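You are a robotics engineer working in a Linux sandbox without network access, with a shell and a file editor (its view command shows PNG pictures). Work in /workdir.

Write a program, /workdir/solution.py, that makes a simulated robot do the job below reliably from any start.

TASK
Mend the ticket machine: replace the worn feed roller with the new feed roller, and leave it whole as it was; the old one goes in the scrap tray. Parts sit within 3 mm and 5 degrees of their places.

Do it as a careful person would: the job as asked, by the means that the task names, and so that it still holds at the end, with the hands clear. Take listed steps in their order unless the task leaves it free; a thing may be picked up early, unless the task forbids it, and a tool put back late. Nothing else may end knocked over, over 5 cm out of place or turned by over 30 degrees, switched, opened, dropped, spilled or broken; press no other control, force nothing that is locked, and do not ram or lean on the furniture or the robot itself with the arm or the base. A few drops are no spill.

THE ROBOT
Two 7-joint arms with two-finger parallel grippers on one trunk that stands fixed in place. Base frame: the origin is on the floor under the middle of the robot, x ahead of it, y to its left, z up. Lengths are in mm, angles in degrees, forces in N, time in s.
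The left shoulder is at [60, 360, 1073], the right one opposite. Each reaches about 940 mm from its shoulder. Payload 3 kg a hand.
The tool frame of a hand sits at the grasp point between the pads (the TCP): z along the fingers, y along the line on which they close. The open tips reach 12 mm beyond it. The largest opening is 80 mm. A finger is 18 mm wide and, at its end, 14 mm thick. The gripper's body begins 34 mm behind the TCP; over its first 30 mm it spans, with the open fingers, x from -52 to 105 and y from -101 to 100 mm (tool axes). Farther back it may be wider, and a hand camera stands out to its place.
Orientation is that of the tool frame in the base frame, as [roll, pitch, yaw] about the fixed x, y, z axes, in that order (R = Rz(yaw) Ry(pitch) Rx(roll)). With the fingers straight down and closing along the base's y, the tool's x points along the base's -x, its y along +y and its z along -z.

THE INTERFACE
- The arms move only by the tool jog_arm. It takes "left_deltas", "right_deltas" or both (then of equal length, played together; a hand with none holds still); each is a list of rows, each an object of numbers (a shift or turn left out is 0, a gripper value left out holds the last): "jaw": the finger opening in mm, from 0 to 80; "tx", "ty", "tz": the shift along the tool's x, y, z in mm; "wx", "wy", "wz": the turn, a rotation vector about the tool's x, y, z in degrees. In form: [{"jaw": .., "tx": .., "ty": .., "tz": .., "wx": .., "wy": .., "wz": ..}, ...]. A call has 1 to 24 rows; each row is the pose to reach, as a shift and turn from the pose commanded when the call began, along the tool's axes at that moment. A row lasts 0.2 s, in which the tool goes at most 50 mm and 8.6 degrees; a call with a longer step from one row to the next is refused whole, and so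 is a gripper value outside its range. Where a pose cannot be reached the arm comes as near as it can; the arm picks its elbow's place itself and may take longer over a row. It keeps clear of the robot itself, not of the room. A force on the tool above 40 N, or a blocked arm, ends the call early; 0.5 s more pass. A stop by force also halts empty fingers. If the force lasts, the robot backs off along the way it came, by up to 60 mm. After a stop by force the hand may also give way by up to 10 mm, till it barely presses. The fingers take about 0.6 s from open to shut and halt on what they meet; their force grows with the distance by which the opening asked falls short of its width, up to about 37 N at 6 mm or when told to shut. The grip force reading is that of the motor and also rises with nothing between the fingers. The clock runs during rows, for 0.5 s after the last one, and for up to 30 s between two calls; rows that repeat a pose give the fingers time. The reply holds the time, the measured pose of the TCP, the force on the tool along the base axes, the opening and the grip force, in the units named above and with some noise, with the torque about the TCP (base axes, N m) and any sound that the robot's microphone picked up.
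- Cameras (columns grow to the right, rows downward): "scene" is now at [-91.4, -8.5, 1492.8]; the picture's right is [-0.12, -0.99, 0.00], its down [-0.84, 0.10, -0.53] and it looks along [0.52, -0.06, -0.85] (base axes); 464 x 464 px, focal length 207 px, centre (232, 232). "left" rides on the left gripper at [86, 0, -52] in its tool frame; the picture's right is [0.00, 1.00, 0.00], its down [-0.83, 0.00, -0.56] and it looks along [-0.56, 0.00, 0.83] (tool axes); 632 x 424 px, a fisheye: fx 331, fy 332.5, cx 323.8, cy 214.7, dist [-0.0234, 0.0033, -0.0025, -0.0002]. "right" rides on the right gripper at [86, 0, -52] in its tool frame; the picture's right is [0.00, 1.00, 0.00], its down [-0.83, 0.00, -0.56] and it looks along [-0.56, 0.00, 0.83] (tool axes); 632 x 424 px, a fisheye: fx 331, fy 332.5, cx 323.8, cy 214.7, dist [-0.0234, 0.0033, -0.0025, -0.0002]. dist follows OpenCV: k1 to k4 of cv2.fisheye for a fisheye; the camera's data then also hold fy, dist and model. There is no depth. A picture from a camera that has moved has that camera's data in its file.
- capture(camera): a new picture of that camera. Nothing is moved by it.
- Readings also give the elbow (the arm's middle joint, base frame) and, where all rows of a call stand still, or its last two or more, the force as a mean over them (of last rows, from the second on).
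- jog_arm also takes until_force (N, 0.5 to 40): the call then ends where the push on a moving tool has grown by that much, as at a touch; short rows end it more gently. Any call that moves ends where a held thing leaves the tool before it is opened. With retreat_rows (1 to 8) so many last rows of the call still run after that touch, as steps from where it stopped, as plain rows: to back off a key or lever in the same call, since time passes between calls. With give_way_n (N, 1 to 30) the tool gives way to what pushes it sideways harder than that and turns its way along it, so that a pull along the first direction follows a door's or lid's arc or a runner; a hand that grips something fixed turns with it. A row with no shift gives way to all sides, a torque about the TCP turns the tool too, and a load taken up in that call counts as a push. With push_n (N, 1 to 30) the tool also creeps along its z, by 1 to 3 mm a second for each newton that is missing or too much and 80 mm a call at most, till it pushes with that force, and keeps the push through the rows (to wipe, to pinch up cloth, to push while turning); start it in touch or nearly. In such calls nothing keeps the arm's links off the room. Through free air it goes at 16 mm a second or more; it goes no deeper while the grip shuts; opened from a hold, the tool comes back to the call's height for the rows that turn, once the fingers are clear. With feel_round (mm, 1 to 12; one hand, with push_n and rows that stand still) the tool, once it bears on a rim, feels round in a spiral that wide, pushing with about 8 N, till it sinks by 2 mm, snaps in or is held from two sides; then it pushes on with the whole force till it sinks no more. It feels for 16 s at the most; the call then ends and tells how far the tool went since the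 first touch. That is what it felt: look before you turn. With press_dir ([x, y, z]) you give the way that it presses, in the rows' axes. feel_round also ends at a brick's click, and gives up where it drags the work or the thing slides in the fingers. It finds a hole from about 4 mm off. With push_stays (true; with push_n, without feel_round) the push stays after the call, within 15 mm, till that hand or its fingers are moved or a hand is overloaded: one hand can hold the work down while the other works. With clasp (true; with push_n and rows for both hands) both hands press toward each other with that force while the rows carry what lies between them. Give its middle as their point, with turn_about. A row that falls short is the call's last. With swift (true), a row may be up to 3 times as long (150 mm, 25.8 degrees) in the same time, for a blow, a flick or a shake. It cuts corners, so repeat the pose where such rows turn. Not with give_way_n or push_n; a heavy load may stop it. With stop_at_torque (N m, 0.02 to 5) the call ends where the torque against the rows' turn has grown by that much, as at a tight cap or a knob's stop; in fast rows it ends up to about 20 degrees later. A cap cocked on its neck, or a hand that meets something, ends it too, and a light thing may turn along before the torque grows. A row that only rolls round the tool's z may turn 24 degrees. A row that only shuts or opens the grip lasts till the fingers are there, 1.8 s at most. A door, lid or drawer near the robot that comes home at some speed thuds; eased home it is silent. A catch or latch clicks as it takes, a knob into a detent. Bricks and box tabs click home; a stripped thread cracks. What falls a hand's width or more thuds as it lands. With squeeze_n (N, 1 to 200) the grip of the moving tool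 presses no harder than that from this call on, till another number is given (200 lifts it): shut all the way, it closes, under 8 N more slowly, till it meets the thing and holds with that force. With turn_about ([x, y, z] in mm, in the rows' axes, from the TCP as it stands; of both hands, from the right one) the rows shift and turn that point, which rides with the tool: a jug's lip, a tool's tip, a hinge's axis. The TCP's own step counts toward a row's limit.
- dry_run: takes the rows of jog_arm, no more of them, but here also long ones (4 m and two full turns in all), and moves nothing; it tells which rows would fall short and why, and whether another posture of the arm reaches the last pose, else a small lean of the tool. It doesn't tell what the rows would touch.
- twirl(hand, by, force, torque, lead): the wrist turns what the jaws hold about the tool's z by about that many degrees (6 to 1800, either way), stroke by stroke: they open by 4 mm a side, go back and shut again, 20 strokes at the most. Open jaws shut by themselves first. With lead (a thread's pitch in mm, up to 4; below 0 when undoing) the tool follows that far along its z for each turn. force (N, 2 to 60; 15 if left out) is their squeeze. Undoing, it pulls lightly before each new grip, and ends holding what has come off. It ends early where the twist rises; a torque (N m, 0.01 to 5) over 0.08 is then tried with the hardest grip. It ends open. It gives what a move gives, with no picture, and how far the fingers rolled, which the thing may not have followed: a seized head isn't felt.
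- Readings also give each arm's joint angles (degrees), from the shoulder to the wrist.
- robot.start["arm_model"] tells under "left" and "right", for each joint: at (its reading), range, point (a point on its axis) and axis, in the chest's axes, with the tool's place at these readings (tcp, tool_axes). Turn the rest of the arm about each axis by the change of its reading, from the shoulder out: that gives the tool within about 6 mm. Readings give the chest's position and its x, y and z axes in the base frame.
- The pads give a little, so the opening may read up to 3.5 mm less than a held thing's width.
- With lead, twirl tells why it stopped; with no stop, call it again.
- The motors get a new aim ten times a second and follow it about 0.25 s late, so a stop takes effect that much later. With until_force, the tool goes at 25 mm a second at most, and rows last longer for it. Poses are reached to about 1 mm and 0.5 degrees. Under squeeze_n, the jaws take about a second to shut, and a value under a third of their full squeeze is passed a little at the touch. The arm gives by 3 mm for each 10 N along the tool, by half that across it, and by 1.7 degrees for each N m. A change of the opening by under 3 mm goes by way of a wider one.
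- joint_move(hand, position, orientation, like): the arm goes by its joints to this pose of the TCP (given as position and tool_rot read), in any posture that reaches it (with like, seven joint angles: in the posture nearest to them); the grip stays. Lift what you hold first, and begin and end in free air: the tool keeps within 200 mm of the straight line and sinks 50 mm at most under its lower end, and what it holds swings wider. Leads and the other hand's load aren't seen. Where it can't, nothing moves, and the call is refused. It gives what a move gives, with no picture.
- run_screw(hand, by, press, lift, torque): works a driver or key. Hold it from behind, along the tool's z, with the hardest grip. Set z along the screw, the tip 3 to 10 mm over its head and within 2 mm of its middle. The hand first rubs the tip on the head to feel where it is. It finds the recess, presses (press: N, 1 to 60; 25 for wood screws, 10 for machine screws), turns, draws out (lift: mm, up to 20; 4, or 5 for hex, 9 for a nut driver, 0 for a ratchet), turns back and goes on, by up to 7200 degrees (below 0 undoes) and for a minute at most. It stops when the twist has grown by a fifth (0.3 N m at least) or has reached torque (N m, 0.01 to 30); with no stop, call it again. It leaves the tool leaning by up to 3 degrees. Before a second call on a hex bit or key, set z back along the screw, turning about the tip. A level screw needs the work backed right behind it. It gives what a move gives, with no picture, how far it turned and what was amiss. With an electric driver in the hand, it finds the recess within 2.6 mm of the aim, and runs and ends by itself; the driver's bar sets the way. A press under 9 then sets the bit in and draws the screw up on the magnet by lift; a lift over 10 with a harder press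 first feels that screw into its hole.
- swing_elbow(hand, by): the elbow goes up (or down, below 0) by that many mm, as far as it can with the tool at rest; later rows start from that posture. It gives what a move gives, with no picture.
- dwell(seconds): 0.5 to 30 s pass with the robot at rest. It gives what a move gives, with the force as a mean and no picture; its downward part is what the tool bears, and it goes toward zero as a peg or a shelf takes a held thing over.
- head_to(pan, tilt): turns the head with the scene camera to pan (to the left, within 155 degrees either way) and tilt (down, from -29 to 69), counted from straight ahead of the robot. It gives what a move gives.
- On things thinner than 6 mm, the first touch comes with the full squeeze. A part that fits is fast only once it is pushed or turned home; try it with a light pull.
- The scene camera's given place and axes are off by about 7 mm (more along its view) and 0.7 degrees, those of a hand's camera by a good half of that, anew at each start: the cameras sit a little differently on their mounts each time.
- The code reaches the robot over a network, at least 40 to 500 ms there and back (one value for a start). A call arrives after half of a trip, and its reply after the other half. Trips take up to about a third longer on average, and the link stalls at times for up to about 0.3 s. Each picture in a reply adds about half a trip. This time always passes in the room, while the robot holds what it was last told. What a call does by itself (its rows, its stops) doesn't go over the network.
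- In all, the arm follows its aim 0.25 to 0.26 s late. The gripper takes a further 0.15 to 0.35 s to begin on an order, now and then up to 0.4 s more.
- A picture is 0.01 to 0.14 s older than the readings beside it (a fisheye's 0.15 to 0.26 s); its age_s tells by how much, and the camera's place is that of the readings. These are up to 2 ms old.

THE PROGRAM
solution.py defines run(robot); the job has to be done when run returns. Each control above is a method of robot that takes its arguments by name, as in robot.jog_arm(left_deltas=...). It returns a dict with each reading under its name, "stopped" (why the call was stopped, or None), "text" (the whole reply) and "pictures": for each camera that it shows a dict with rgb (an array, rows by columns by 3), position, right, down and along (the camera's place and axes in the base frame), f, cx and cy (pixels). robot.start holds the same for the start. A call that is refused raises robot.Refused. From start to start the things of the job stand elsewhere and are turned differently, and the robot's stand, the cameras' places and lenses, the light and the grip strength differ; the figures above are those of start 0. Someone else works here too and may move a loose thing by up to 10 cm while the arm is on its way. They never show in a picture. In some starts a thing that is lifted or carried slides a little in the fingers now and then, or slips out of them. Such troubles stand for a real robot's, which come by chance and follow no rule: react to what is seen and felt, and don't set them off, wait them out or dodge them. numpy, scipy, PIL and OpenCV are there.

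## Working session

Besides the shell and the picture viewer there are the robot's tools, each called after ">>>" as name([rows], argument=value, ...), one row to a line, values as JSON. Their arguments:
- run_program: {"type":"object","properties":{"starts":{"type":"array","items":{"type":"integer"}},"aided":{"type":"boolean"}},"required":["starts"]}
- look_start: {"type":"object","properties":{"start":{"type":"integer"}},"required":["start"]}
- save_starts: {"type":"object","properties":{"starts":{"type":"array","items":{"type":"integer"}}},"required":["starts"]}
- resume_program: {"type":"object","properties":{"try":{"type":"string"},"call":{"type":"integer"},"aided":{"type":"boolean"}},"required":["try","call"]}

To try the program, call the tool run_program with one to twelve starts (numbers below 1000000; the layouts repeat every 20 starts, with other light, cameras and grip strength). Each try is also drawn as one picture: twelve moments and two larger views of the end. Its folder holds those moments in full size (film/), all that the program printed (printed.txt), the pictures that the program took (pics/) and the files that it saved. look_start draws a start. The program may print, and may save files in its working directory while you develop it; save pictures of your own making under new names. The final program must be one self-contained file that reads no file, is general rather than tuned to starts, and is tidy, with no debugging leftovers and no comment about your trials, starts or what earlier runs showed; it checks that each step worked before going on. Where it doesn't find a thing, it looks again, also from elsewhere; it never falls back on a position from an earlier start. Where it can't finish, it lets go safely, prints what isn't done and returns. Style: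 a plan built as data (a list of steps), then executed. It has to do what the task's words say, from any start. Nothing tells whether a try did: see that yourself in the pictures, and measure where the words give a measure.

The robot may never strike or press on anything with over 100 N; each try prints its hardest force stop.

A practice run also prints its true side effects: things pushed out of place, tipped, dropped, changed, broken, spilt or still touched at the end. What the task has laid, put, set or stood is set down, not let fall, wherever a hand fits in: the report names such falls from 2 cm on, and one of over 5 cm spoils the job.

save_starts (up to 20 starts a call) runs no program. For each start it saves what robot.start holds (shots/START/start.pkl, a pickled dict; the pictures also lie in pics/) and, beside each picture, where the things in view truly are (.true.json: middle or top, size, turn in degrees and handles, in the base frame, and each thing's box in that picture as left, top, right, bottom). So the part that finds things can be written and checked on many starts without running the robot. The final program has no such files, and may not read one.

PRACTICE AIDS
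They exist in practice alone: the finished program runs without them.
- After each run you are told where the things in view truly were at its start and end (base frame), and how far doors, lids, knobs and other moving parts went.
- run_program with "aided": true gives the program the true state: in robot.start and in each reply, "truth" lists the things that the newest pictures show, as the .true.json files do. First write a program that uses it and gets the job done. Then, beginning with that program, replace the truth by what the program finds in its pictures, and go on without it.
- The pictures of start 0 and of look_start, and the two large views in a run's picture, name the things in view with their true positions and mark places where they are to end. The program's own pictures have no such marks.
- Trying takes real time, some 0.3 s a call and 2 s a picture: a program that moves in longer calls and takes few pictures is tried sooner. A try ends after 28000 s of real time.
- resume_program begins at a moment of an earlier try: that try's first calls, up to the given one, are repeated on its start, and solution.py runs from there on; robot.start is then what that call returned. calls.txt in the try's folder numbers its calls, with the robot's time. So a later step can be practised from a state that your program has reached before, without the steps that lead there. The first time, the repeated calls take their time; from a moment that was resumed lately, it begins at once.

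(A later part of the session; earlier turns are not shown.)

>>> run_program(starts=[40,41,42,43,44,45], aided=true)

```text
start 40: the program ran to its end; ended at 708 s after 283 calls; force stops 0; side effects: none; picture: runs/023_start40/film.png
truly, at the start (base frame, mm): ticket machine middle [386.0, -154.0, 824.0], turned -97.0 degrees; new feed roller middle [412.0, -46.0, 799.0], turned -90.0 degrees; bearing clip middle [358.0, -100.0, 846.0], turned -97.0 degrees; bearing clip middle [345.0, -199.0, 846.0], turned -97.0 degrees; worn feed roller middle [352.0, -144.0, 831.0], turned -7.0 degrees; kiosk scrap top [389.0, 51.0, 784.0], turned -62.0 degrees; rubber stamp middle [660.0, -410.0, 909.0], turned -80.0 degrees; ink pad middle [680.0, -550.0, 878.0], turned -90.0 degrees; parcel scale tare button middle [576.0, -200.0, 844.0], slid to -0.0 (shut 0.0, open 2.0); scrap tray middle [389.0, 51.0, 791.0], turned -62.0 degrees; parcel scale middle [695.0, -140.0, 970.0], turned -90.0 degrees; marker pen middle [600.0, -720.0, 879.0], turned -20.0 degrees; stapler arm middle [920.0, -472.0, 911.0], turned to -0.0 degrees (shut 0.0, open 9.0); stapler middle [920.0, -470.0, 886.0], turned -75.0 degrees
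truly, at the end (base frame, mm): ticket machine middle [385.0, -153.0, 824.0], turned -97.0 degrees; new feed roller middle [351.0, -144.0, 831.0], turned -7.0 degrees; bearing clip middle [357.0, -100.0, 846.0], turned 82.0 degrees; bearing clip middle [344.0, -198.0, 846.0], turned -98.0 degrees; worn feed roller middle [397.0, 47.0, 792.0], turned -61.0 degrees; kiosk scrap top [397.0, 48.0, 784.0], turned -61.0 degrees; scrap tray middle [397.0, 48.0, 791.0], turned -61.0 degrees; rubber stamp middle [660.0, -410.0, 909.0], turned -80.0 degrees; ink pad middle [680.0, -550.0, 878.0], turned -90.0 degrees; marker pen middle [600.0, -720.0, 879.0], turned -20.0 degrees; parcel scale tare button middle [576.0, -200.0, 844.0], slid to -0.0 (shut 0.0, open 2.0); parcel scale middle [695.0, -140.0, 970.0], turned -90.0 degrees
truly, parts that move: parcel scale tare button slides from 0 (shut) to 2 (open) mm: -0 at the start, -0 to -0 on the way, -0 at the end; stapler arm turns from 0 (shut) to 9 (open) degrees: -0 at the start, -0 to -0 on the way, -0 at the end
faults [('drop', 'gear side clip', 1, (0.0, 0.9)), ('drop', 'new roller', 1, (0.1, 0.8))]
injected drop: trying again
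the hand did not get where it should: trying again
the hand did not get where it should: trying again
the hand did not get where it should: trying again
the hand did not get where it should: trying again
the hand did not get where it should: trying again
injected drop: trying again
Done: the new roller is clipped in, and the worn one is in the scrap tray.

start 41: the program ran to its end; ended at 373 s after 159 calls; force stops 0; side effects: none; picture: runs/023_start41/film.png
truly, at the start (base frame, mm): ticket machine middle [545.0, -51.0, 824.0], turned -95.0 degrees; new feed roller middle [562.0, 54.0, 799.0], turned -90.0 degrees; bearing clip middle [514.0, 1.0, 846.0], turned -95.0 degrees; bearing clip middle [505.0, -97.0, 846.0], turned -95.0 degrees; worn feed roller middle [510.0, -43.0, 831.0], turned -167.0 degrees; kiosk scrap top [606.0, 166.0, 784.0], turned -90.0 degrees; rubber stamp middle [810.0, -310.0, 909.0], turned -80.0 degrees; parcel scale tare button middle [726.0, -100.0, 844.0], slid to -0.0 (shut 0.0, open 2.0); ink pad middle [830.0, -450.0, 878.0], turned -90.0 degrees; scrap tray middle [606.0, 166.0, 791.0], turned -90.0 degrees; marker pen middle [750.0, -620.0, 879.0], turned -20.0 degrees; parcel scale middle [845.0, -40.0, 970.0], turned -90.0 degrees
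truly, at the end (base frame, mm): ticket machine middle [544.0, -51.0, 824.0], turned -95.0 degrees; new feed roller middle [509.0, -42.0, 831.0], turned -5.0 degrees; bearing clip middle [513.0, 2.0, 846.0], turned -95.0 degrees; bearing clip middle [504.0, -97.0, 846.0], turned -95.0 degrees; worn feed roller middle [607.0, 170.0, 793.0], turned 90.0 degrees; kiosk scrap top [606.0, 168.0, 784.0], turned -90.0 degrees; scrap tray middle [606.0, 168.0, 791.0], turned -90.0 degrees; parcel scale middle [845.0, -40.0, 970.0], turned -90.0 degrees; parcel scale tare button middle [726.0, -100.0, 844.0], slid to -0.0 (shut 0.0, open 2.0)
truly, parts that move: parcel scale tare button slides from 0 (shut) to 2 (open) mm: -0 at the start, -0 to -0 on the way, -0 at the end
faults [('drop', 'far side clip', 2, (0.3, 0.8)), ('drop', 'worn roller', 1, (0.1, 0.8))]
injected drop: trying again
injected drop: trying again
Done: the new roller is clipped in, and the worn one is in the scrap tray.

start 42: the program ran to its end; ended at 499 s after 220 calls; force stops 0; side effects: none; picture: runs/023_start42/film.png
truly, at the start (base frame, mm): ticket machine middle [462.0, -110.0, 824.0], turned -87.0 degrees; new feed roller middle [462.0, 4.0, 799.0], turned -90.0 degrees; bearing clip middle [425.0, -62.0, 846.0], turned -87.0 degrees; bearing clip middle [430.0, -161.0, 846.0], turned -87.0 degrees; worn feed roller middle [426.0, -107.0, 831.0], turned 3.0 degrees; kiosk scrap top [482.0, 106.0, 784.0], turned -97.0 degrees; rubber stamp middle [710.0, -360.0, 909.0], turned -80.0 degrees; ink pad middle [730.0, -500.0, 878.0], turned -90.0 degrees; scrap tray middle [482.0, 106.0, 791.0], turned -97.0 degrees; parcel scale tare button middle [626.0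, -150.0, 844.0], slid to -0.0 (shut 0.0, open 2.0); parcel scale middle [745.0, -90.0, 970.0], turned -90.0 degrees; marker pen middle [650.0, -670.0, 879.0], turned -20.0 degrees
truly, at the end (base frame, mm): ticket machine middle [459.0, -109.0, 824.0], turned -87.0 degrees; new feed roller middle [424.0, -106.0, 831.0], turned 3.0 degrees; bearing clip middle [421.0, -62.0, 846.0], turned -87.0 degrees; bearing clip middle [426.0, -160.0, 846.0], turned -87.0 degrees; worn feed roller middle [478.0, 107.0, 793.0], turned 83.0 degrees; kiosk scrap top [476.0, 107.0, 784.0], turned -96.0 degrees; scrap tray middle [476.0, 107.0, 791.0], turned -96.0 degrees; parcel scale tare button middle [626.0, -150.0, 844.0], slid to -0.0 (shut 0.0, open 2.0); parcel scale middle [745.0, -90.0, 970.0], turned -90.0 degrees; marker pen middle [650.0, -670.0, 879.0], turned -20.0 degrees; ink pad middle [730.0, -500.0, 878.0], turned -90.0 degrees; rubber stamp middle [710.0, -360.0, 909.0], turned -80.0 degrees
truly, parts that move: parcel scale tare button slides from 0 (shut) to 2 (open) mm: -0 at the start, -0 to -0 on the way, -0 at the end
faults [('drop', 'gear side clip', 2, (0.3, 0.9)), ('drop', 'new roller', 1, (0.1, 0.8))]
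injected drop: trying again
the new roller did not go home: trying again
injected drop: trying again
the gear side clip had to be dragged free: trying again
Done: the new roller is clipped in, and the worn one is in the scrap tray.

start 43: the program ran to its end; ended at 980 s after 236 calls; force stops 5, the hardest at 40 N; side effects: none; picture: runs/023_start43/film.png
truly, at the start (base frame, mm): ticket machine middle [377.0, -65.0, 824.0], turned -86.0 degrees; new feed roller middle [362.0, 54.0, 799.0], turned -90.0 degrees; bearing clip middle [339.0, -18.0, 846.0], turned -86.0 degrees; bearing clip middle [346.0, -117.0, 846.0], turned -86.0 degrees; worn feed roller middle [341.0, -63.0, 831.0], turned 4.0 degrees; kiosk scrap top [346.0, 162.0, 784.0], turned -101.0 degrees; rubber stamp middle [610.0, -310.0, 909.0], turned -80.0 degrees; parcel scale tare button middle [526.0, -100.0, 844.0], slid to -0.0 (shut 0.0, open 2.0); parcel scale middle [645.0, -40.0, 970.0], turned -90.0 degrees; ink pad middle [630.0, -450.0, 878.0], turned -90.0 degrees; scrap tray middle [346.0, 162.0, 791.0], turned -101.0 degrees; stapler arm middle [870.0, -372.0, 911.0], turned to -0.0 degrees (shut 0.0, open 9.0)
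truly, at the end (base frame, mm): ticket machine middle [378.0, -66.0, 824.0], turned -86.0 degrees; new feed roller middle [355.0, 12.0, 788.0], turned -86.0 degrees; bearing clip middle [463.0, 241.0, 790.0], turned -90.0 degrees; bearing clip middle [407.0, 301.0, 790.0], turned -91.0 degrees; worn feed roller middle [347.0, 162.0, 792.0], turned 79.0 degrees; kiosk scrap top [346.0, 162.0, 784.0], turned -101.0 degrees; scrap tray middle [346.0, 162.0, 791.0], turned -101.0 degrees; parcel scale tare button middle [526.0, -100.0, 844.0], slid to -0.0 (shut 0.0, open 2.0); marker pen middle [550.0, -620.0, 879.0], turned -20.0 degrees; ink pad middle [630.0, -450.0, 878.0], turned -90.0 degrees; parcel scale middle [645.0, -40.0, 970.0], turned -90.0 degrees; rubber stamp middle [610.0, -310.0, 909.0], turned -80.0 degrees; calculator middle [670.0, -720.0, 880.0], turned -98.0 degrees
truly, parts that move: parcel scale tare button slides from 0 (shut) to 2 (open) mm: -0 at the start, -0 to -0 on the way, -0 at the end; stapler arm turns from 0 (shut) to 9 (open) degrees: -0 at the start, -0 to -0 on the way, -0 at the end
faults [('drop', 'gear side clip', 2, (0.3, 0.9)), ('drop', 'new roller', 1, (0.1, 0.8))]
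injected drop: trying again
the new roller had to be dragged free: trying again
the hand did not get where it should: trying again
the hand did not get where it should: trying again
the hand did not get where it should: trying again
the hand did not get where it should: trying again
the hand did not get where it should: trying again
the hand did not get where it should: trying again
the hand did not get where it should: trying again
the hand did not get where it should: trying again
the hand did not get where it should: trying again
the new roller had to be dragged free: trying again
Stopped: the new roller did not get to the machine.
Not done: fit the new roller; put the far side clip back; put the gear side clip back; see that every part is in its place.

start 44: the program ran to its end; ended at 596 s after 246 calls; force stops 0; side effects: none; picture: runs/023_start44/film.png
truly, at the start (base frame, mm): ticket machine middle [464.0, -152.0, 824.0], turned -92.0 degrees; new feed roller middle [462.0, -46.0, 799.0], turned -90.0 degrees; bearing clip middle [431.0, -101.0, 846.0], turned -92.0 degrees; bearing clip middle [427.0, -200.0, 846.0], turned -92.0 degrees; worn feed roller middle [428.0, -145.0, 831.0], turned -2.0 degrees; kiosk scrap top [467.0, 45.0, 784.0], turned -71.0 degrees; rubber stamp middle [710.0, -410.0, 909.0], turned -80.0 degrees; parcel scale tare button middle [626.0, -200.0, 844.0], slid to -0.0 (shut 0.0, open 2.0); scrap tray middle [467.0, 45.0, 791.0], turned -71.0 degrees; ink pad middle [730.0, -550.0, 878.0], turned -90.0 degrees; parcel scale middle [745.0, -140.0, 970.0], turned -90.0 degrees; marker pen middle [650.0, -720.0, 879.0], turned -20.0 degrees
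truly, at the end (base frame, mm): ticket machine middle [464.0, -152.0, 824.0], turned -92.0 degrees; new feed roller middle [430.0, -146.0, 831.0], turned 178.0 degrees; bearing clip middle [431.0, -101.0, 846.0], turned -92.0 degrees; bearing clip middle [427.0, -200.0, 846.0], turned 88.0 degrees; worn feed roller middle [469.0, 45.0, 792.0], turned -71.0 degrees; kiosk scrap top [468.0, 45.0, 784.0], turned -71.0 degrees; scrap tray middle [468.0, 45.0, 791.0], turned -71.0 degrees; parcel scale tare button middle [626.0, -200.0, 844.0], slid to -0.0 (shut 0.0, open 2.0); parcel scale middle [745.0, -140.0, 970.0], turned -90.0 degrees; rubber stamp middle [710.0, -410.0, 909.0], turned -80.0 degrees; ink pad middle [730.0, -550.0, 878.0], turned -90.0 degrees; marker pen middle [650.0, -720.0, 879.0], turned -20.0 degrees
truly, parts that move: parcel scale tare button slides from 0 (shut) to 2 (open) mm: -0 at the start, -0 to -0 on the way, -0 at the end
faults [('drop', 'far side clip', 2, (0.3, 0.8)), ('drop', 'new roller', 1, (0.1, 0.8))]
injected drop: trying again
injected drop: trying again
the far side clip had to be dragged free: trying again
the gear side clip has moved: trying again
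Done: the new roller is clipped in, and the worn one is in the scrap tray.

start 45: the program ran to its end; ended at 362 s after 159 calls; force stops 0; side effects: none; picture: runs/023_start45/film.png
truly, at the start (base frame, mm): ticket machine middle [542.0, -120.0, 824.0], turned -99.0 degrees; new feed roller middle [562.0, 4.0, 799.0], turned -90.0 degrees; bearing clip middle [515.0, -66.0, 846.0], turned -99.0 degrees; bearing clip middle [500.0, -164.0, 846.0], turned -99.0 degrees; worn feed roller middle [508.0, -110.0, 831.0], turned -9.0 degrees; kiosk scrap top [586.0, 95.0, 784.0], turned 86.0 degrees; scrap tray middle [586.0, 95.0, 791.0], turned 86.0 degrees; rubber stamp middle [810.0, -360.0, 909.0], turned -80.0 degrees; parcel scale tare button middle [726.0, -150.0, 844.0], slid to -0.0 (shut 0.0, open 2.0); ink pad middle [830.0, -500.0, 878.0], turned -90.0 degrees
truly, at the end (base frame, mm): ticket machine middle [541.0, -120.0, 824.0], turned -99.0 degrees; new feed roller middle [508.0, -109.0, 831.0], turned 171.0 degrees; bearing clip middle [514.0, -66.0, 846.0], turned -99.0 degrees; bearing clip middle [499.0, -163.0, 846.0], turned -98.0 degrees; worn feed roller middle [586.0, 95.0, 793.0], turned -93.0 degrees; kiosk scrap top [586.0, 95.0, 784.0], turned 86.0 degrees; scrap tray middle [586.0, 95.0, 791.0], turned 86.0 degrees; parcel scale tare button middle [726.0, -150.0, 844.0], slid to -0.0 (shut 0.0, open 2.0); parcel scale middle [845.0, -90.0, 970.0], turned -90.0 degrees
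truly, parts that move: parcel scale tare button slides from 0 (shut) to 2 (open) mm: -0 at the start, -0 to -0 on the way, -0 at the end
faults [('drop', 'far side clip', 1, (0.2, 0.9)), ('drop', 'worn roller', 1, (0.1, 0.8))]
injected drop: trying again
injected drop: trying again
Done: the new roller is clipped in, and the worn one is in the scrap tray.
```

```bash
cd /workdir && ls && cat build.sh && wc -l src/*.py && cat src/e_job.py
```

```text
a.png
b.png
build.sh
c.png
crop.py
dev.py
dg.py
digest.py
e1.py
e2.py
e3.py
e4.py
e5.py
e6.py
e7.py
e8.py
lib.py
lib2.py
m0.png
m1.png
mk.sh
mont.py
p4.pkl
pics
runs
sh.sh
shots
solution.py
src
src_013
start0
t1.py
t10.py
t11.py
t12.py
t13.py
t14.py
t15.py
t16.py
t17.py
t18.py
t19.py
t2.py
t3.py
t4.py
t5.py
t6.py
t7.py
t8.py
t9.py
tab.py
vis.py
#!/bin/bash
cd /workdir
if [ "$1" = final ]; then cat src/[a-e]_*.py | grep -v '#DBG$' > solution.py
elif [ "$1" = fault ]; then cat src/[a-f]_*.py > solution.py; echo "FAULTS = $2" >> solution.py
else cat src/[a-e]_*.py > solution.py; fi
python -c "import ast;ast.parse(open('solution.py').read())" && wc -l solution.py
  261 src/a_shapes.py
  225 src/b_vision.py
  141 src/c_hand.py
  108 src/d_things.py
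  572 src/e_job.py
   40 src/f_fault.py
 1347 total


# ---------------------------------------------------------------- the job

USUAL_DESK = 780.0      # a first guess at the desk's height
CLUTTER_HEIGHT = 80.0   # what is allowed for unknown things on the desk
WORK_DEPTH = 130.0      # how far behind the machine's roller the hand goes to look or to lay things down
MOST_LEAN = 52.0        # of the hand when it grips or lets go
HOVER = 40.0            # how far short of a grip the hand stops to look
ATTEMPTS = 12           # at one step
ROUNDS = 3              # through the whole plan


class Job:
    def __init__(self, robot):
        self.robot, self.hand = robot, Hand(robot, 'left')
        self.machine, self.cradle = Machine('ticket machine', MACHINE), Thing('cradle', CRADLE)
        self.tray = Thing('scrap tray', TRAY, TRAY_PATTERN, TRAY_OUTLINE)
        self.clips = [Clip(side) for side in SEATS]
        self.worn = Roller('worn roller', WORN_ROLLER, roller_pattern('tan'))
        self.new = Roller('new roller', NEW_ROLLER, roller_pattern('dark'))
        self.things = [self.machine, self.cradle, self.tray, *self.clips, self.worn, self.new]
        self.desk, self.desk_views, self.work_limit = USUAL_DESK, [], np.inf
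        self.margins, self.clutter = None, []
        self.opening, self.width, self.blocked = 80.0, 0.0, []

    def thing(self, name):
        return next(thing for thing in self.things if thing.name == name)

    def riders(self, holder):
        return [thing for thing in self.things if thing.holder is holder]

    def scene(self, *without):
        return [(thing.solids, thing.pose) for thing in self.things if thing.local is not None and thing not in without]

    def tell(self, thing):  #DBG
        key = 'clip' if 'clip' in thing.name else thing.name.replace('roller', 'feed')  #DBG
        mid = apply(thing.pose, {'ticket machine': (35, 0, -7), 'scrap tray': (0, 0, 11)}.get(thing.name, (0, 5 * isinstance(thing, Roller), 0)))  #DBG
        t = sorted((t for t in self.hand.truth if key in t['name'] and 'centre' in t), key=lambda t: norm(t['centre'] - mid))  #DBG
        return f"{thing.name} {mid.round(1)} yaw {heading(thing.pose):.1f} lean {lean(thing.pose[:3, 1 if isinstance(thing, Roller) else 2]):.0f}" + (f" TRUE off {(mid - t[0]['centre']).round(1)} yaw {t[0]['yaw']} tilt {t[0]['tilt']}" if t else '')  #DBG

    # ------------------------------------------------------------ moving

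    def obstacles(self, *without):
        desk = Box((-3000, -3000, 0), (3000, 3000, self.desk))
        return [*self.scene(*self.riders(self.hand), *without), ([desk, *self.clutter], np.eye(4))]

    def check_hold(self):
        for part in self.riders(self.hand):
            if self.hand.gap < 0.4 * self.width:
                part.put(part.pose)
                raise Setback(f'the {part.name} is not in the fingers')

    def move(self, *waypoints, **options):
        """A move that must reach its end."""
        self.hand.move(*waypoints, **options)
        self.check_hold()
        if not self.hand.is_at(waypoints[-1]):
            self.blocked.append(waypoints[-1])
            raise Setback('the hand did not get where it should')

    def rise(self):
        high = shift(z=max(self.desk + 230 - self.hand.aim[2, 3], 0)) @ self.hand.aim
        self.hand.move(between(self.hand.aim, high, 0.4), within_reach(high), step=20)

    def ease_arm(self):
        if self.hand.is_twisted:
            self.rise()
            self.hand.untwist()
            self.check_hold()

    def travel(self, goal, jaw=None):
        """Takes the hand to the goal, rising over what is in the way."""
        load = [apply(part.local, skin(part.solids)) for part in self.riders(self.hand)]
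        body = np.vstack([skin([*hand_solids(jaw or self.hand.gap), CAMERA_BODY]), *load])
        obstacles, margin = self.obstacles(), 9 if load else 15
        line = [self.hand.aim, *stages(self.hand.aim, goal, 20 if load else 35, 7)]
        rises = [next(rise for rise in itertools.count(0, 6)
                      if clearances(apply(shift(z=rise) @ tool, body), obstacles).min() > margin) for tool in line]
        rises = maximum_filter(rises, 3)
        self.move(*(shift(z=rise) @ tool for rise, tool in zip(rises, line)), goal, jaw=jaw)

    def awkwardness(self, tool):
        """A cost for a tool pose that leans, is hard to reach, or is like one where the hand was blocked."""
        cost = 0.04 * lean(-tool[:3, 2]) + 0.004 * abs(hand_yaw(tool) + 80) + 0.3 * norm(within_reach(tool) - tool)
        for other in self.blocked:
            apart = (norm(tool[:3, 3] - other[:3, 3]) / 15, norm(tool[:3, 2] - other[:3, 2]) / 0.15,
                     norm(np.cross(tool[:3, 1], other[:3, 1])) / 0.4)
            cost += 14 / (1 + norm(apart) ** 2)
        return cost

    def roomiest(self, choices, *without, most_lean=MOST_LEAN):
        """The best of some Choices, and how near the hand then comes to anything."""
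        def swept(choice, spacing):
            body = apply(choice.tool, bodies[choice.opening][::spacing])
            return body if choice.stroke is None else np.vstack([body + k * choice.stroke for k in (0, 0.5, 1)])

        choices = [c for c in choices if lean(-c.tool[:3, 2]) < most_lean and is_in_range(c.tool)]
        if not choices:
            return None, -np.inf
        bodies = {opening: skin([*hand_solids(opening), CAMERA_BODY]) for opening in {c.opening for c in choices}}
        obstacles, best = self.obstacles(*without), (np.inf, None, -np.inf)
        costs = np.array([choice.cost + self.awkwardness(choice.tool) for choice in choices])
        at_least = costs + crowding(clearances(np.array([swept(choice, 13) for choice in choices]), obstacles))
        for k in np.argsort(at_least):
            if at_least[k] < best[0]:
                room = clearances(swept(choices[k], 1), obstacles)
                best = min(best, (costs[k] + crowding(room), choices[k], room.min()), key=lambda rated: rated[0])
        log('  roomiest', round(best[0], 1), round(best[2], 1), best[1] and (round(lean(-best[1][0][:3, 2])), round(hand_yaw(best[1][0])), best[1][1:]))  #DBG
        return best[1:]

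    # ------------------------------------------------------------ looking

    def look_at(self, target, yaw, pitch, distance):
        target = (min(target[0], self.work_limit), *target[1:])
        self.travel(self.hand.viewpoint(target, yaw, pitch, distance), jaw=None if self.riders(self.hand) else 80)
        return self.hand.look()

    def look_over(self, x, y):
        """Two views of the desk from high up."""
        self.ease_arm()
        return [self.look_at((x, y + aside, self.desk), 0, 90, 330) for aside in (-75, 75)]

    def look_round(self, target, yaw=0):
        """Three close views: from above, from the front and from the left."""
        distance = np.clip(245 - (target[2] - self.desk), 190, 235)
        return [self.look_at(target, yaw + side, pitch, distance) for side, pitch in ((0, 90), (0, 42), (-90, 58))]

    def fitted(self, thing, views, guess, spread, **options):
        """The pose of the thing, with all that rides on it, as fitted to the views, and the share that fits."""
        riders = self.riders(thing)
        solids = [*thing.outline, *(solid.moved(*part.local[:3, 3]) for part in riders for solid in part.outline)]
        return fit(views, solids, guess, spread, self.scene(thing, *riders), **options)

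    def confirm(self, thing, views, spread=LYING, **options):
        """Whether the thing shows about where it is thought to be. If so, its pose is brought up to date."""
        frame, share = self.fitted(thing, views, thing.pose, spread, **options)
        change = to_vector(inv(thing.pose) @ frame)  #DBG
        shows = share > (0.45 if norm(frame[:3, 3] - thing.place) < 7 else 0.8)
        if shows:
            thing.put(frame, thing.holder)
        log('  measure', round(share, 2), 'change', change, self.tell(thing), '' if shows else 'REJECTED')  #DBG
        return shows

    def spot(self, thing, views, near, radius, heights=None):
        """Searches the views for the thing. If it shows, its pose is set."""
        pattern = thing.pattern or machine_pattern([clip.side for clip in self.clips if clip.holder is thing])
        heights = [self.desk + height for height in thing.heights] if heights is None else heights
        others, is_close = self.scene(thing, *self.riders(thing)), radius < 50
        matches = search(views, pattern, near, radius, thing.yaws, heights, others, 2.0 if is_close else 3.0)
        guesses = [(guess @ stance, score) for score, guess in matches if score > 0.6 * matches[0][0]
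                   for stance in thing.stances]
        if is_close:
            guesses.append((thing.pose, max((score for score, _ in matches), default=0)))
        fits = [(*self.fitted(thing, views, guess, thing.spread, reaches=reaches), score)
                for guess, score in guesses for reaches in ((12, 8, 4, 2, 2), (5, 3, 2, 2))]
        twins = [other.place for other in self.clips if other is not thing and isinstance(thing, Clip)]
        fits = [f for f in fits if all(norm(f[0][:3, 3] - place) > 12 for place in twins)]
        frame, share, score = max(fits, key=lambda f: f[1] + 0.5 * f[2], default=(None, 0, 0))
        if share < 0.45:
            log('  ! spot failed', thing.name, [(round(f[1], 2), round(float(f[2]), 2)) for f in fits])  #DBG
            return False
        if isinstance(thing, Clip):
            top, bottom = (hollowness(views, frame, side, others) for side in (1, -1))
            log('  ! hollow', top, bottom)  #DBG
            if (0.15 if top is None else top) > (0.15 if bottom is None else bottom):
                frame = frame @ turn('x', 180)
            if frame[:3, 0] @ thing.pose[:3, 0] < 0:
                frame = frame @ turn('z', 180)
        thing.put(frame)
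        log('  ! spot', round(share, 2), round(float(score), 2), self.tell(thing), np.array([f[1] for f in fits]))  #DBG
        return True

    def find(self, thing, near):
        """Looks for the thing round a place, then farther out, and measures it from close by."""
        for aside in ((0, 0), (60, 190), (0, -190), (-130, 40), (0, 380)):
            x, y = near[:2] + aside
            views = self.look_over(x, y)
            self.desk_views = [*self.desk_views[:2], *views]
            for other in (self.machine, self.tray):
                if other is not thing and other.local is not None and not self.confirm(other, views):
                    self.spot(other, views, other.place, 120)
            if self.spot(thing, views, (x, y), 170):
                heights = thing.place[2] + np.array([-8, 0, 8] if thing.spread is ANYHOW else [0])
                if self.spot(thing, self.look_round(thing.place), thing.place, 18, heights):
                    return
        raise Stuck(f'the {thing.name} cannot be found')

    def locate(self, thing, views, spread=LYING):
        """Brings the thing's pose up to date from the views, or else looks for it."""
        if not self.confirm(thing, views, spread):
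            self.find(thing, thing.place)

    def approach(self, thing, goal, jaw=None):
        """Goes to a tool pose given in the thing's frame and makes sure that the thing is still there."""
        self.travel(thing.pose @ goal, jaw)
        view, before = self.hand.look(), thing.pose
        self.check_grip(view)
        if not self.confirm(thing, [view]):
            self.find(thing, thing.place)
            if np.abs(to_vector(inv(before) @ thing.pose)).max() > 3:
                raise Setback(f'the {thing.name} has moved')
            self.travel(thing.pose @ goal, jaw)

    def check_grip(self, view):
        """Measures how a held part lies in the fingers, where it may have slid or swung."""
        for part in self.riders(self.hand):
            tool, frame, share = self.hand.pose, part.pose, 0.0
            for slides, margin in ((SLIDES[:1], 0), (SLIDES[1:], 0.1), (SWINGS, 0.25)):
                if slides is not SWINGS or share < 0.55:
                    fits = [self.fitted(part, [view], tool @ slide @ part.local, GRIPPED, axes=tool[:3, :3]) for slide in slides]
                    frame, share = max((frame, share), *fits, key=lambda f: f[1] + margin * (f[0] is frame))
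            change = to_vector(part.local @ inv(part.pose) @ frame @ inv(part.local))  #DBG
            if share > 0.4:
                part.put(frame, self.hand)
            log('  measure', round(share, 2), 'change', change, 'held', self.tell(part))  #DBG

    def survey(self):
        """Maps where the desk ends, and its clutter. Gives a grid on it, and the room on bare desk at each point."""
        cell, origin = 4.0, self.machine.place
        grid = plan_grid(origin + (0, 200, 0), 320, self.desk, cell)
        wood = np.max([flatten([view], ['wood'], grid)['wood'] for view in self.desk_views], 0) > 0.3
        zenith = origin + (0, 0, 1e5)
        covers = cast(zenith, unit(grid.reshape(-1, 3) - zenith), self.scene(*self.riders(self.hand)))[0]
        covered = np.isfinite(covers).reshape(wood.shape)
        clear = cv2.morphologyEx(np.uint8(wood | covered), cv2.MORPH_CLOSE, np.ones((11, 11))) > 0
        self.margins = Clutter(grid, clear, np.inf)
        self.clutter = [Clutter(grid, clear | (grid[..., 0] < origin[0] + 115), self.desk + CLUTTER_HEIGHT)]
        return grid, cell * distance_transform_edt(wood & ~covered)

    def free_place(self):
        """A patch of bare desk, well away from the edge, the machine and anything unknown."""
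        grid, room = self.survey()
        distance = norm(grid - apply(self.machine.pose, (35, 0, -AXLE_HEIGHT)), axis=-1)
        cost = 0.5 * distance + 10 * np.maximum(70 - room, 0) + 4 * np.maximum(135 - self.clutter[0].room, 0)
        cost += 3 * np.maximum(REACH[0] - norm(grid[..., :2] - SHOULDER, axis=-1), 0)
        cost += 3 * np.maximum(grid[..., 0] - self.work_limit, 0)
        cost += sum(np.maximum(100 - norm(grid[..., :2] - tool[:2, 3], axis=-1), 0) for tool in self.blocked)
        cost[(room < 35) | (distance < 190)] = np.inf
        best = np.unravel_index(np.argmin(cost), cost.shape)
        log('  free place', grid[best], room[best], self.clutter[0].room[best])  #DBG
< truncated lines 308-339 >
...:
            log('  ! drag', drag.stroke, room)  #DBG
            self.approach(part, inv(part.pose) @ shift(z=HOVER) @ drag.tool, drag.opening)
            self.move(shift(z=7) @ drag.tool, step=6, until_force=6)
            self.hand.move(shift(z=-6) @ drag.tool, step=1.5, until_force=2)
            self.hand.push_down(4, drag.stroke)
            part.put(pose(drag.stroke) @ part.pose)
            raise Setback(f'the {part.name} had to be dragged free')

    def pick(self, part):
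        self.survey()
        choice, room = self.roomiest(part.grips(), part)
        if room < 0 and part.holder is None:
            self.drag_free(part)
        if choice is None:
            raise Stuck(f'the {part.name} cannot be gripped')
        tool, self.opening, self.width = choice.tool, choice.opening, choice.width
        base = part.holder or part
        grip = inv(base.pose) @ tool
        self.approach(base, grip @ shift(z=-HOVER), self.opening)
        self.move(base.pose @ grip @ shift(z=-20), step=20, until_force=8)
        self.move(base.pose @ grip, step=4, until_force=8)
        self.hand.set_jaw(0)
        if abs(self.hand.gap - self.width) > 4:
            self.hand.set_jaw(self.opening)
            self.blocked.append(tool)
            part.put(part.pose)
            raise Setback(f'the fingers did not shut on the {part.name}')
        part.put(part.pose, self.hand)
        self.move(shift(z=8) @ self.hand.aim, shift(z=24) @ self.hand.aim, step=4)
        self.check_grip(self.hand.look())

    def holding(self, goals, most_lean=MOST_LEAN):
        """The best of (pose, cost) goals for the held part, and the room that it leaves the opened hand."""
        part, = self.riders(self.hand)
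        choices = [Choice(goal @ inv(part.local), cost, self.opening) for goal, cost in goals]
        choice, room = self.roomiest(choices, most_lean=most_lean)
        return None if choice is None else choice.tool @ part.local, room

    def release(self, part):
        self.hand.set_jaw(self.opening)
        part.put(part.pose)
        self.move(self.hand.aim @ shift(z=-HOVER), step=12)

    def lower(self, part, goal):
        """Lowers the held part onto what is under it, and lets go."""
        tool = goal @ inv(part.local)
        if self.hand.move(shift(z=5) @ tool, step=5, until_force=3):
            self.hand.move(shift(z=-5) @ tool, step=0.7, until_force=2)
        self.check_hold()
        log('  down', round(part.place[2] - goal[2, 3], 1))  #DBG
        if part.place[2] - goal[2, 3] > 8:
            self.blocked.append(tool)
            raise Setback(f'the {part.name} met something on its way down')
        self.release(part)
        if part.slant(goal) > 8:
            self.find(part, part.place)
        else:
            self.locate(part, [self.hand.look()], SET_DOWN)

    def lay_on_desk(self, part):
        place, points, goals = self.free_place(), skin(part.solids), []
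        for yaw, (way, cost) in itertools.product((0, 45, 90, -45, 180, 225, 270, 135), part.lying()):
            frame = turn('z', yaw) @ way
            goals.append((pose(place - (0, 0, apply(frame, points)[:, 2].min())) @ frame, cost + 3 * (yaw > 90 and isinstance(part, Roller))))
        goal, _ = self.holding(goals)
        if goal is None:
            raise Stuck(f'the {part.name} cannot be laid down')
        self.travel(shift(z=25) @ goal @ inv(part.local))
        self.check_grip(self.hand.look())
        self.lower(part, goal)

    def lay_in_tray(self, part):
        middle = shift(0, -5, TRAY_FLOOR + ROLLER_RADIUS)
        goal, room = self.holding([(self.tray.pose @ turn('z', yaw) @ middle @ way, cost)
                                   for yaw in (0, 180) for way, cost in part.in_seat()])
        if room < -1.5:     # held the wrong way for this: it has to be gripped anew
            return self.lay_on_desk(part)
        way = inv(self.tray.pose) @ goal
        self.approach(self.tray, shift(z=35) @ way @ inv(part.local))
        self.lower(part, self.tray.pose @ way)

    def fit_in(self, part):
        goal, room = self.holding([(self.machine.pose @ way, cost) for way, cost in part.in_seat()], most_lean=18)
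        if room > 0.5:
            way = inv(self.machine.pose) @ goal
            self.approach(self.machine, shift(z=30) @ way @ inv(part.local))
            goal, room = self.holding([(self.machine.pose @ way, 0)], most_lean=20)
        if room <= 0.5:     # held the wrong way for this: it has to be gripped anew
            return self.lay_on_desk(part)
        tool, is_clip = goal @ inv(part.local), isinstance(part, Clip)
        self.move(shift(z=10 if is_clip else 19) @ tool, step=5, until_force=6)
        self.hand.sound = ''
        self.hand.move(shift(z=-3) @ tool, step=2, until_force=3)
        self.check_hold()
        log('  after touch', apply(inv(self.machine.pose), part.place) - way[:3, 3])  #DBG
        if part.place[2] - goal[2, 3] > 2.5:
            self.hand.push_down(8, feel_round=3)
        else:
            self.hand.push_down(8)
        self.check_hold()
        log('  after feel', apply(inv(self.machine.pose), part.place) - way[:3, 3])  #DBG
        if is_clip:
            self.check_grip(self.hand.look())
            log('  after look', apply(inv(self.machine.pose), part.place) - way[:3, 3])  #DBG
        if np.abs(part.place - goal[:3, 3]).max() > 3.2:
            raise Setback(f'the {part.name} did not go home')
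        self.release(part)
        self.check_seat(part, [self.hand.look()])
        if is_clip and self.in_machine(part):
            self.latch(part)

    def latch(self, clip):
        """Presses on a seated clip with the shut finger tips till its catch is heard to take and hold."""
        tool = pose(clip.place + (0, 0, CLIP_SIZE[2] + TIPS), (self.machine.pose @ turn('z', -90) @ DOWN)[:3, :3])
        clip.put(clip.pose)
        for force in (5, 8, 11):
            if self.hand.heard_catch:
                break
            log('  ! press', self.hand.sound)  #DBG
            self.travel(shift(z=30) @ tool, jaw=0)
            self.move(shift(z=8) @ tool, step=6)
            self.hand.move(shift(z=-4) @ tool, step=1.5, until_force=3)
            if not self.hand.heard_catch:
                self.hand.push_down(force, give_way_n=2)
            self.move(shift(z=30) @ tool, step=6)
            log('  ! pressed', self.hand.sound)  #DBG
        if not self.hand.heard_catch:
            raise Setback(f'the {clip.name} did not latch')
        clip.put(clip.pose, self.machine)

    def check_seat(self, part, views):
        """Makes the part one with the machine if it shows in its seat; else measures where it is."""
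        part.put(self.machine.pose @ part.seat, self.machine)
        self.confirm(self.machine, views)
        frame, share = self.fitted(part, views, part.pose, (1, 1, 5, 3, 3, 2), axes=self.machine.pose[:3, :3])
        offset = to_vector(inv(part.pose) @ frame)
        log('  seat', round(share, 2), offset, self.tell(part))  #DBG
        if share < 0.45 or np.abs(offset).max() > 2.5:
            log('  ! not seated?', round(share, 2), offset)  #DBG
            part.put(part.pose)
            self.find(part, part.place)
            if self.near_seat(part):
                part.put(self.machine.pose @ part.seat, self.machine)

    # ------------------------------------------------------------ where parts are to end

    def near_seat(self, part):
        local = inv(self.machine.pose @ part.seat) @ part.pose
        slope = lean(local[:3, 2]) if isinstance(part, Clip) else lean(local[[0, 2, 1], 1])
        return norm(local[:3, 3]) < 2.5 and slope < 4

    def on_desk(self, part):
        room = clearances(apply(part.pose, skin(part.solids)), self.scene(part)).min()
        return part.holder is None and part.place[2] < self.desk + 18 and room > 15

    def in_tray(self, part):
        ends = apply(inv(self.tray.pose) @ part.pose, [(0, -55, 0), (0, 65, 0)])
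        return part.holder is None and np.all(np.abs(ends) < (30, 79, TRAY_FLOOR + ROLLER_RADIUS + 5))

    def in_machine(self, part):
        return part.holder is self.machine

    # ------------------------------------------------------------ the steps

    def find_machine(self):
        """Finds the machine, and with it the desk's height and how the hand's camera sits on its mount."""
        if self.machine.local is not None:
            return
        Hand(self.robot, 'right').move(shift(400, -520, 1150) @ DOWN)
        picture, pattern = self.robot.start['pictures']['scene'], machine_pattern(SEATS)
        view, heights = View(picture, np.eye(4), camera_pose(picture)), [USUAL_DESK + AXLE_HEIGHT]
        matches = search([view], pattern, (480, 0), 400, range(-30, 31, 10), heights, cell=4)
        for x, y in [*(guess[:2, 3] for _, guess in matches[:1]), (450, -150), (450, 150), (450, -400)]:
            self.desk_views = self.look_over(x + 20, y + 185)
            matches = search(self.desk_views[:1], pattern, (x, y), 200, Machine.yaws, heights)
            if matches and matches[0][0] > 0.6 and self.calibrate(matches[0][1]):
                return
        raise Stuck('the ticket machine cannot be found')

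    def calibrate(self, guess):
        views = [self.desk_views[0], *self.look_round(guess[:3, 3], heading(guess))]
        solids = [*MACHINE, *WORN_ROLLER, *(solid.moved(*seat[:3, 3]) for seat in SEATS.values() for solid in CLIP)]
        frame, share = fit(views, solids, guess, (8, 8, 8, 0, 0, 5), reaches=(14, 8, 4, 2, 2), calibrate=True)
        if share > 0.45:
            self.machine.put(frame)
            for part in (*self.clips, self.worn):
                part.put(frame @ part.seat, self.machine)
            self.hand.mount = self.desk_views[1].mount = views[0].mount
            self.desk, self.work_limit = frame[2, 3] - AXLE_HEIGHT, frame[0, 3] + WORK_DEPTH
            log('  measure', round(share, 2), 'change', to_vector(inv(guess) @ frame), self.tell(self.machine))  #DBG
        return share > 0.45

    def find_beside_machine(self, name, height):
        thing, beside = self.thing(name), self.machine.place + (30, 150, 0)
        if thing.local is None and not self.spot(thing, self.desk_views, beside, 200, [self.desk + height]):
            self.find(thing, beside)
        if thing is self.new and self.cradle.local is None and abs(thing.place[2] - self.desk - height) < 5:
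            thing.put(shift(*thing.place[:2], self.desk + height) @ turn('z', heading(thing.pose)))
            self.confirm(thing, self.desk_views)
            self.cradle.put(thing.pose)

    def take_off(self, name):
        if not self.in_machine(self.new):
            self.bring(name, 'desk')

    def bring(self, name, where):
        """Brings a part to the desk, the tray or the machine, and tries again till it is seen to be there."""
        part = self.thing(name)
        put, is_there = {'desk': (self.lay_on_desk, self.on_desk), 'tray': (self.lay_in_tray, self.in_tray),
                         'machine': (self.fit_in, self.in_machine)}[where]
        self.blocked, upset = [], False
        for _ in range(ATTEMPTS):
            try:
                if upset:
                    self.recover(part)
                    upset = False
                if is_there(part):
                    return
                if part.holder is not self.hand:
                    self.ease_arm()
                    self.pick(part)
                put(part)
            except Setback as setback:
                log('  ! setback', setback)  #DBG
                print(f'{setback}: trying again')
                upset = True
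        if upset or not is_there(part):
            raise Stuck(f'the {name} did not get to the {where}')

    def recover(self, part):
        """Gets the hand clear, and looks where the part is unless it is still held."""
        if part.holder is self.hand:
            self.move(shift(z=20) @ self.hand.aim, step=5)
        else:
            self.hand.move(self.hand.aim @ shift(z=-HOVER), step=12)
            self.rise()
            self.find(part.holder or part, part.place)

    def inspect(self):
        """Looks at the finished work from several sides, and leaves the hand high over the desk."""
        views = self.look_round(self.machine.place, heading(self.machine.pose))
        self.locate(self.machine, views)
        for part in (*self.clips, self.new):
            self.check_seat(part, views)
        views = [self.look_at(self.tray.place, 0, 90, 235), *self.look_over(*self.tray.place[:2])]
        self.locate(self.tray, views)
        self.locate(self.worn, views, SET_DOWN)
        for part in (*self.clips, self.new, self.worn):
            if not (self.in_tray(part) if part is self.worn else self.in_machine(part)):
                raise Setback(f'the {part.name} is not in its place')

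    def let_go(self):
        """Sets a held part down, on a free place or else where the hand is, and lifts the hand clear."""
        for part in self.riders(self.hand):
            with suppress(Setback, Stuck):
                self.lay_on_desk(part)
        with suppress(Setback):
            for part in self.riders(self.hand):
                self.hand.move(shift(z=self.desk - part.place[2]) @ self.hand.aim, step=1.5, until_force=3)
                self.release(part)
        with suppress(Setback):
            self.rise()


# A step that finds its work done already passes, so the plan can be gone through again.
PLAN = [
    ('find the ticket machine', Job.find_machine),
    ('find the scrap tray', Job.find_beside_machine, 'scrap tray', 0),
    ('find the new roller', Job.find_beside_machine, 'new roller', CRADLE_HEIGHT),
    ('take the gear side clip off', Job.take_off, 'gear side clip'),
    ('take the far side clip off', Job.take_off, 'far side clip'),
    ('lay the worn roller in the scrap tray', Job.bring, 'worn roller', 'tray'),
    ('fit the new roller', Job.bring, 'new roller', 'machine'),
    ('put the far side clip back', Job.bring, 'far side clip', 'machine'),
    ('put the gear side clip back', Job.bring, 'gear side clip', 'machine'),
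    ('see that every part is in its place', Job.inspect),
]


def run(robot):
    job, left_to_do = Job(robot), []
    for _ in range(ROUNDS):
        left_to_do = list(PLAN)
        try:
            for title, action, *arguments in PLAN:
                log(title)  #DBG
                action(job, *arguments)
                left_to_do.pop(0)
            print('Done: the new roller is clipped in, and the worn one is in the scrap tray.')
            return
        except Setback as setback:
            log('  ! ROUND', setback)  #DBG
            print(f'Setback: {setback}.')
        except (Stuck, robot.Refused) as trouble:
            log('  ! STUCK', trouble)  #DBG
            print(f'Stopped: {trouble}.')
            break
    job.let_go()
    print(f'Not done: {"; ".join(title for title, *_ in left_to_do)}.')
```

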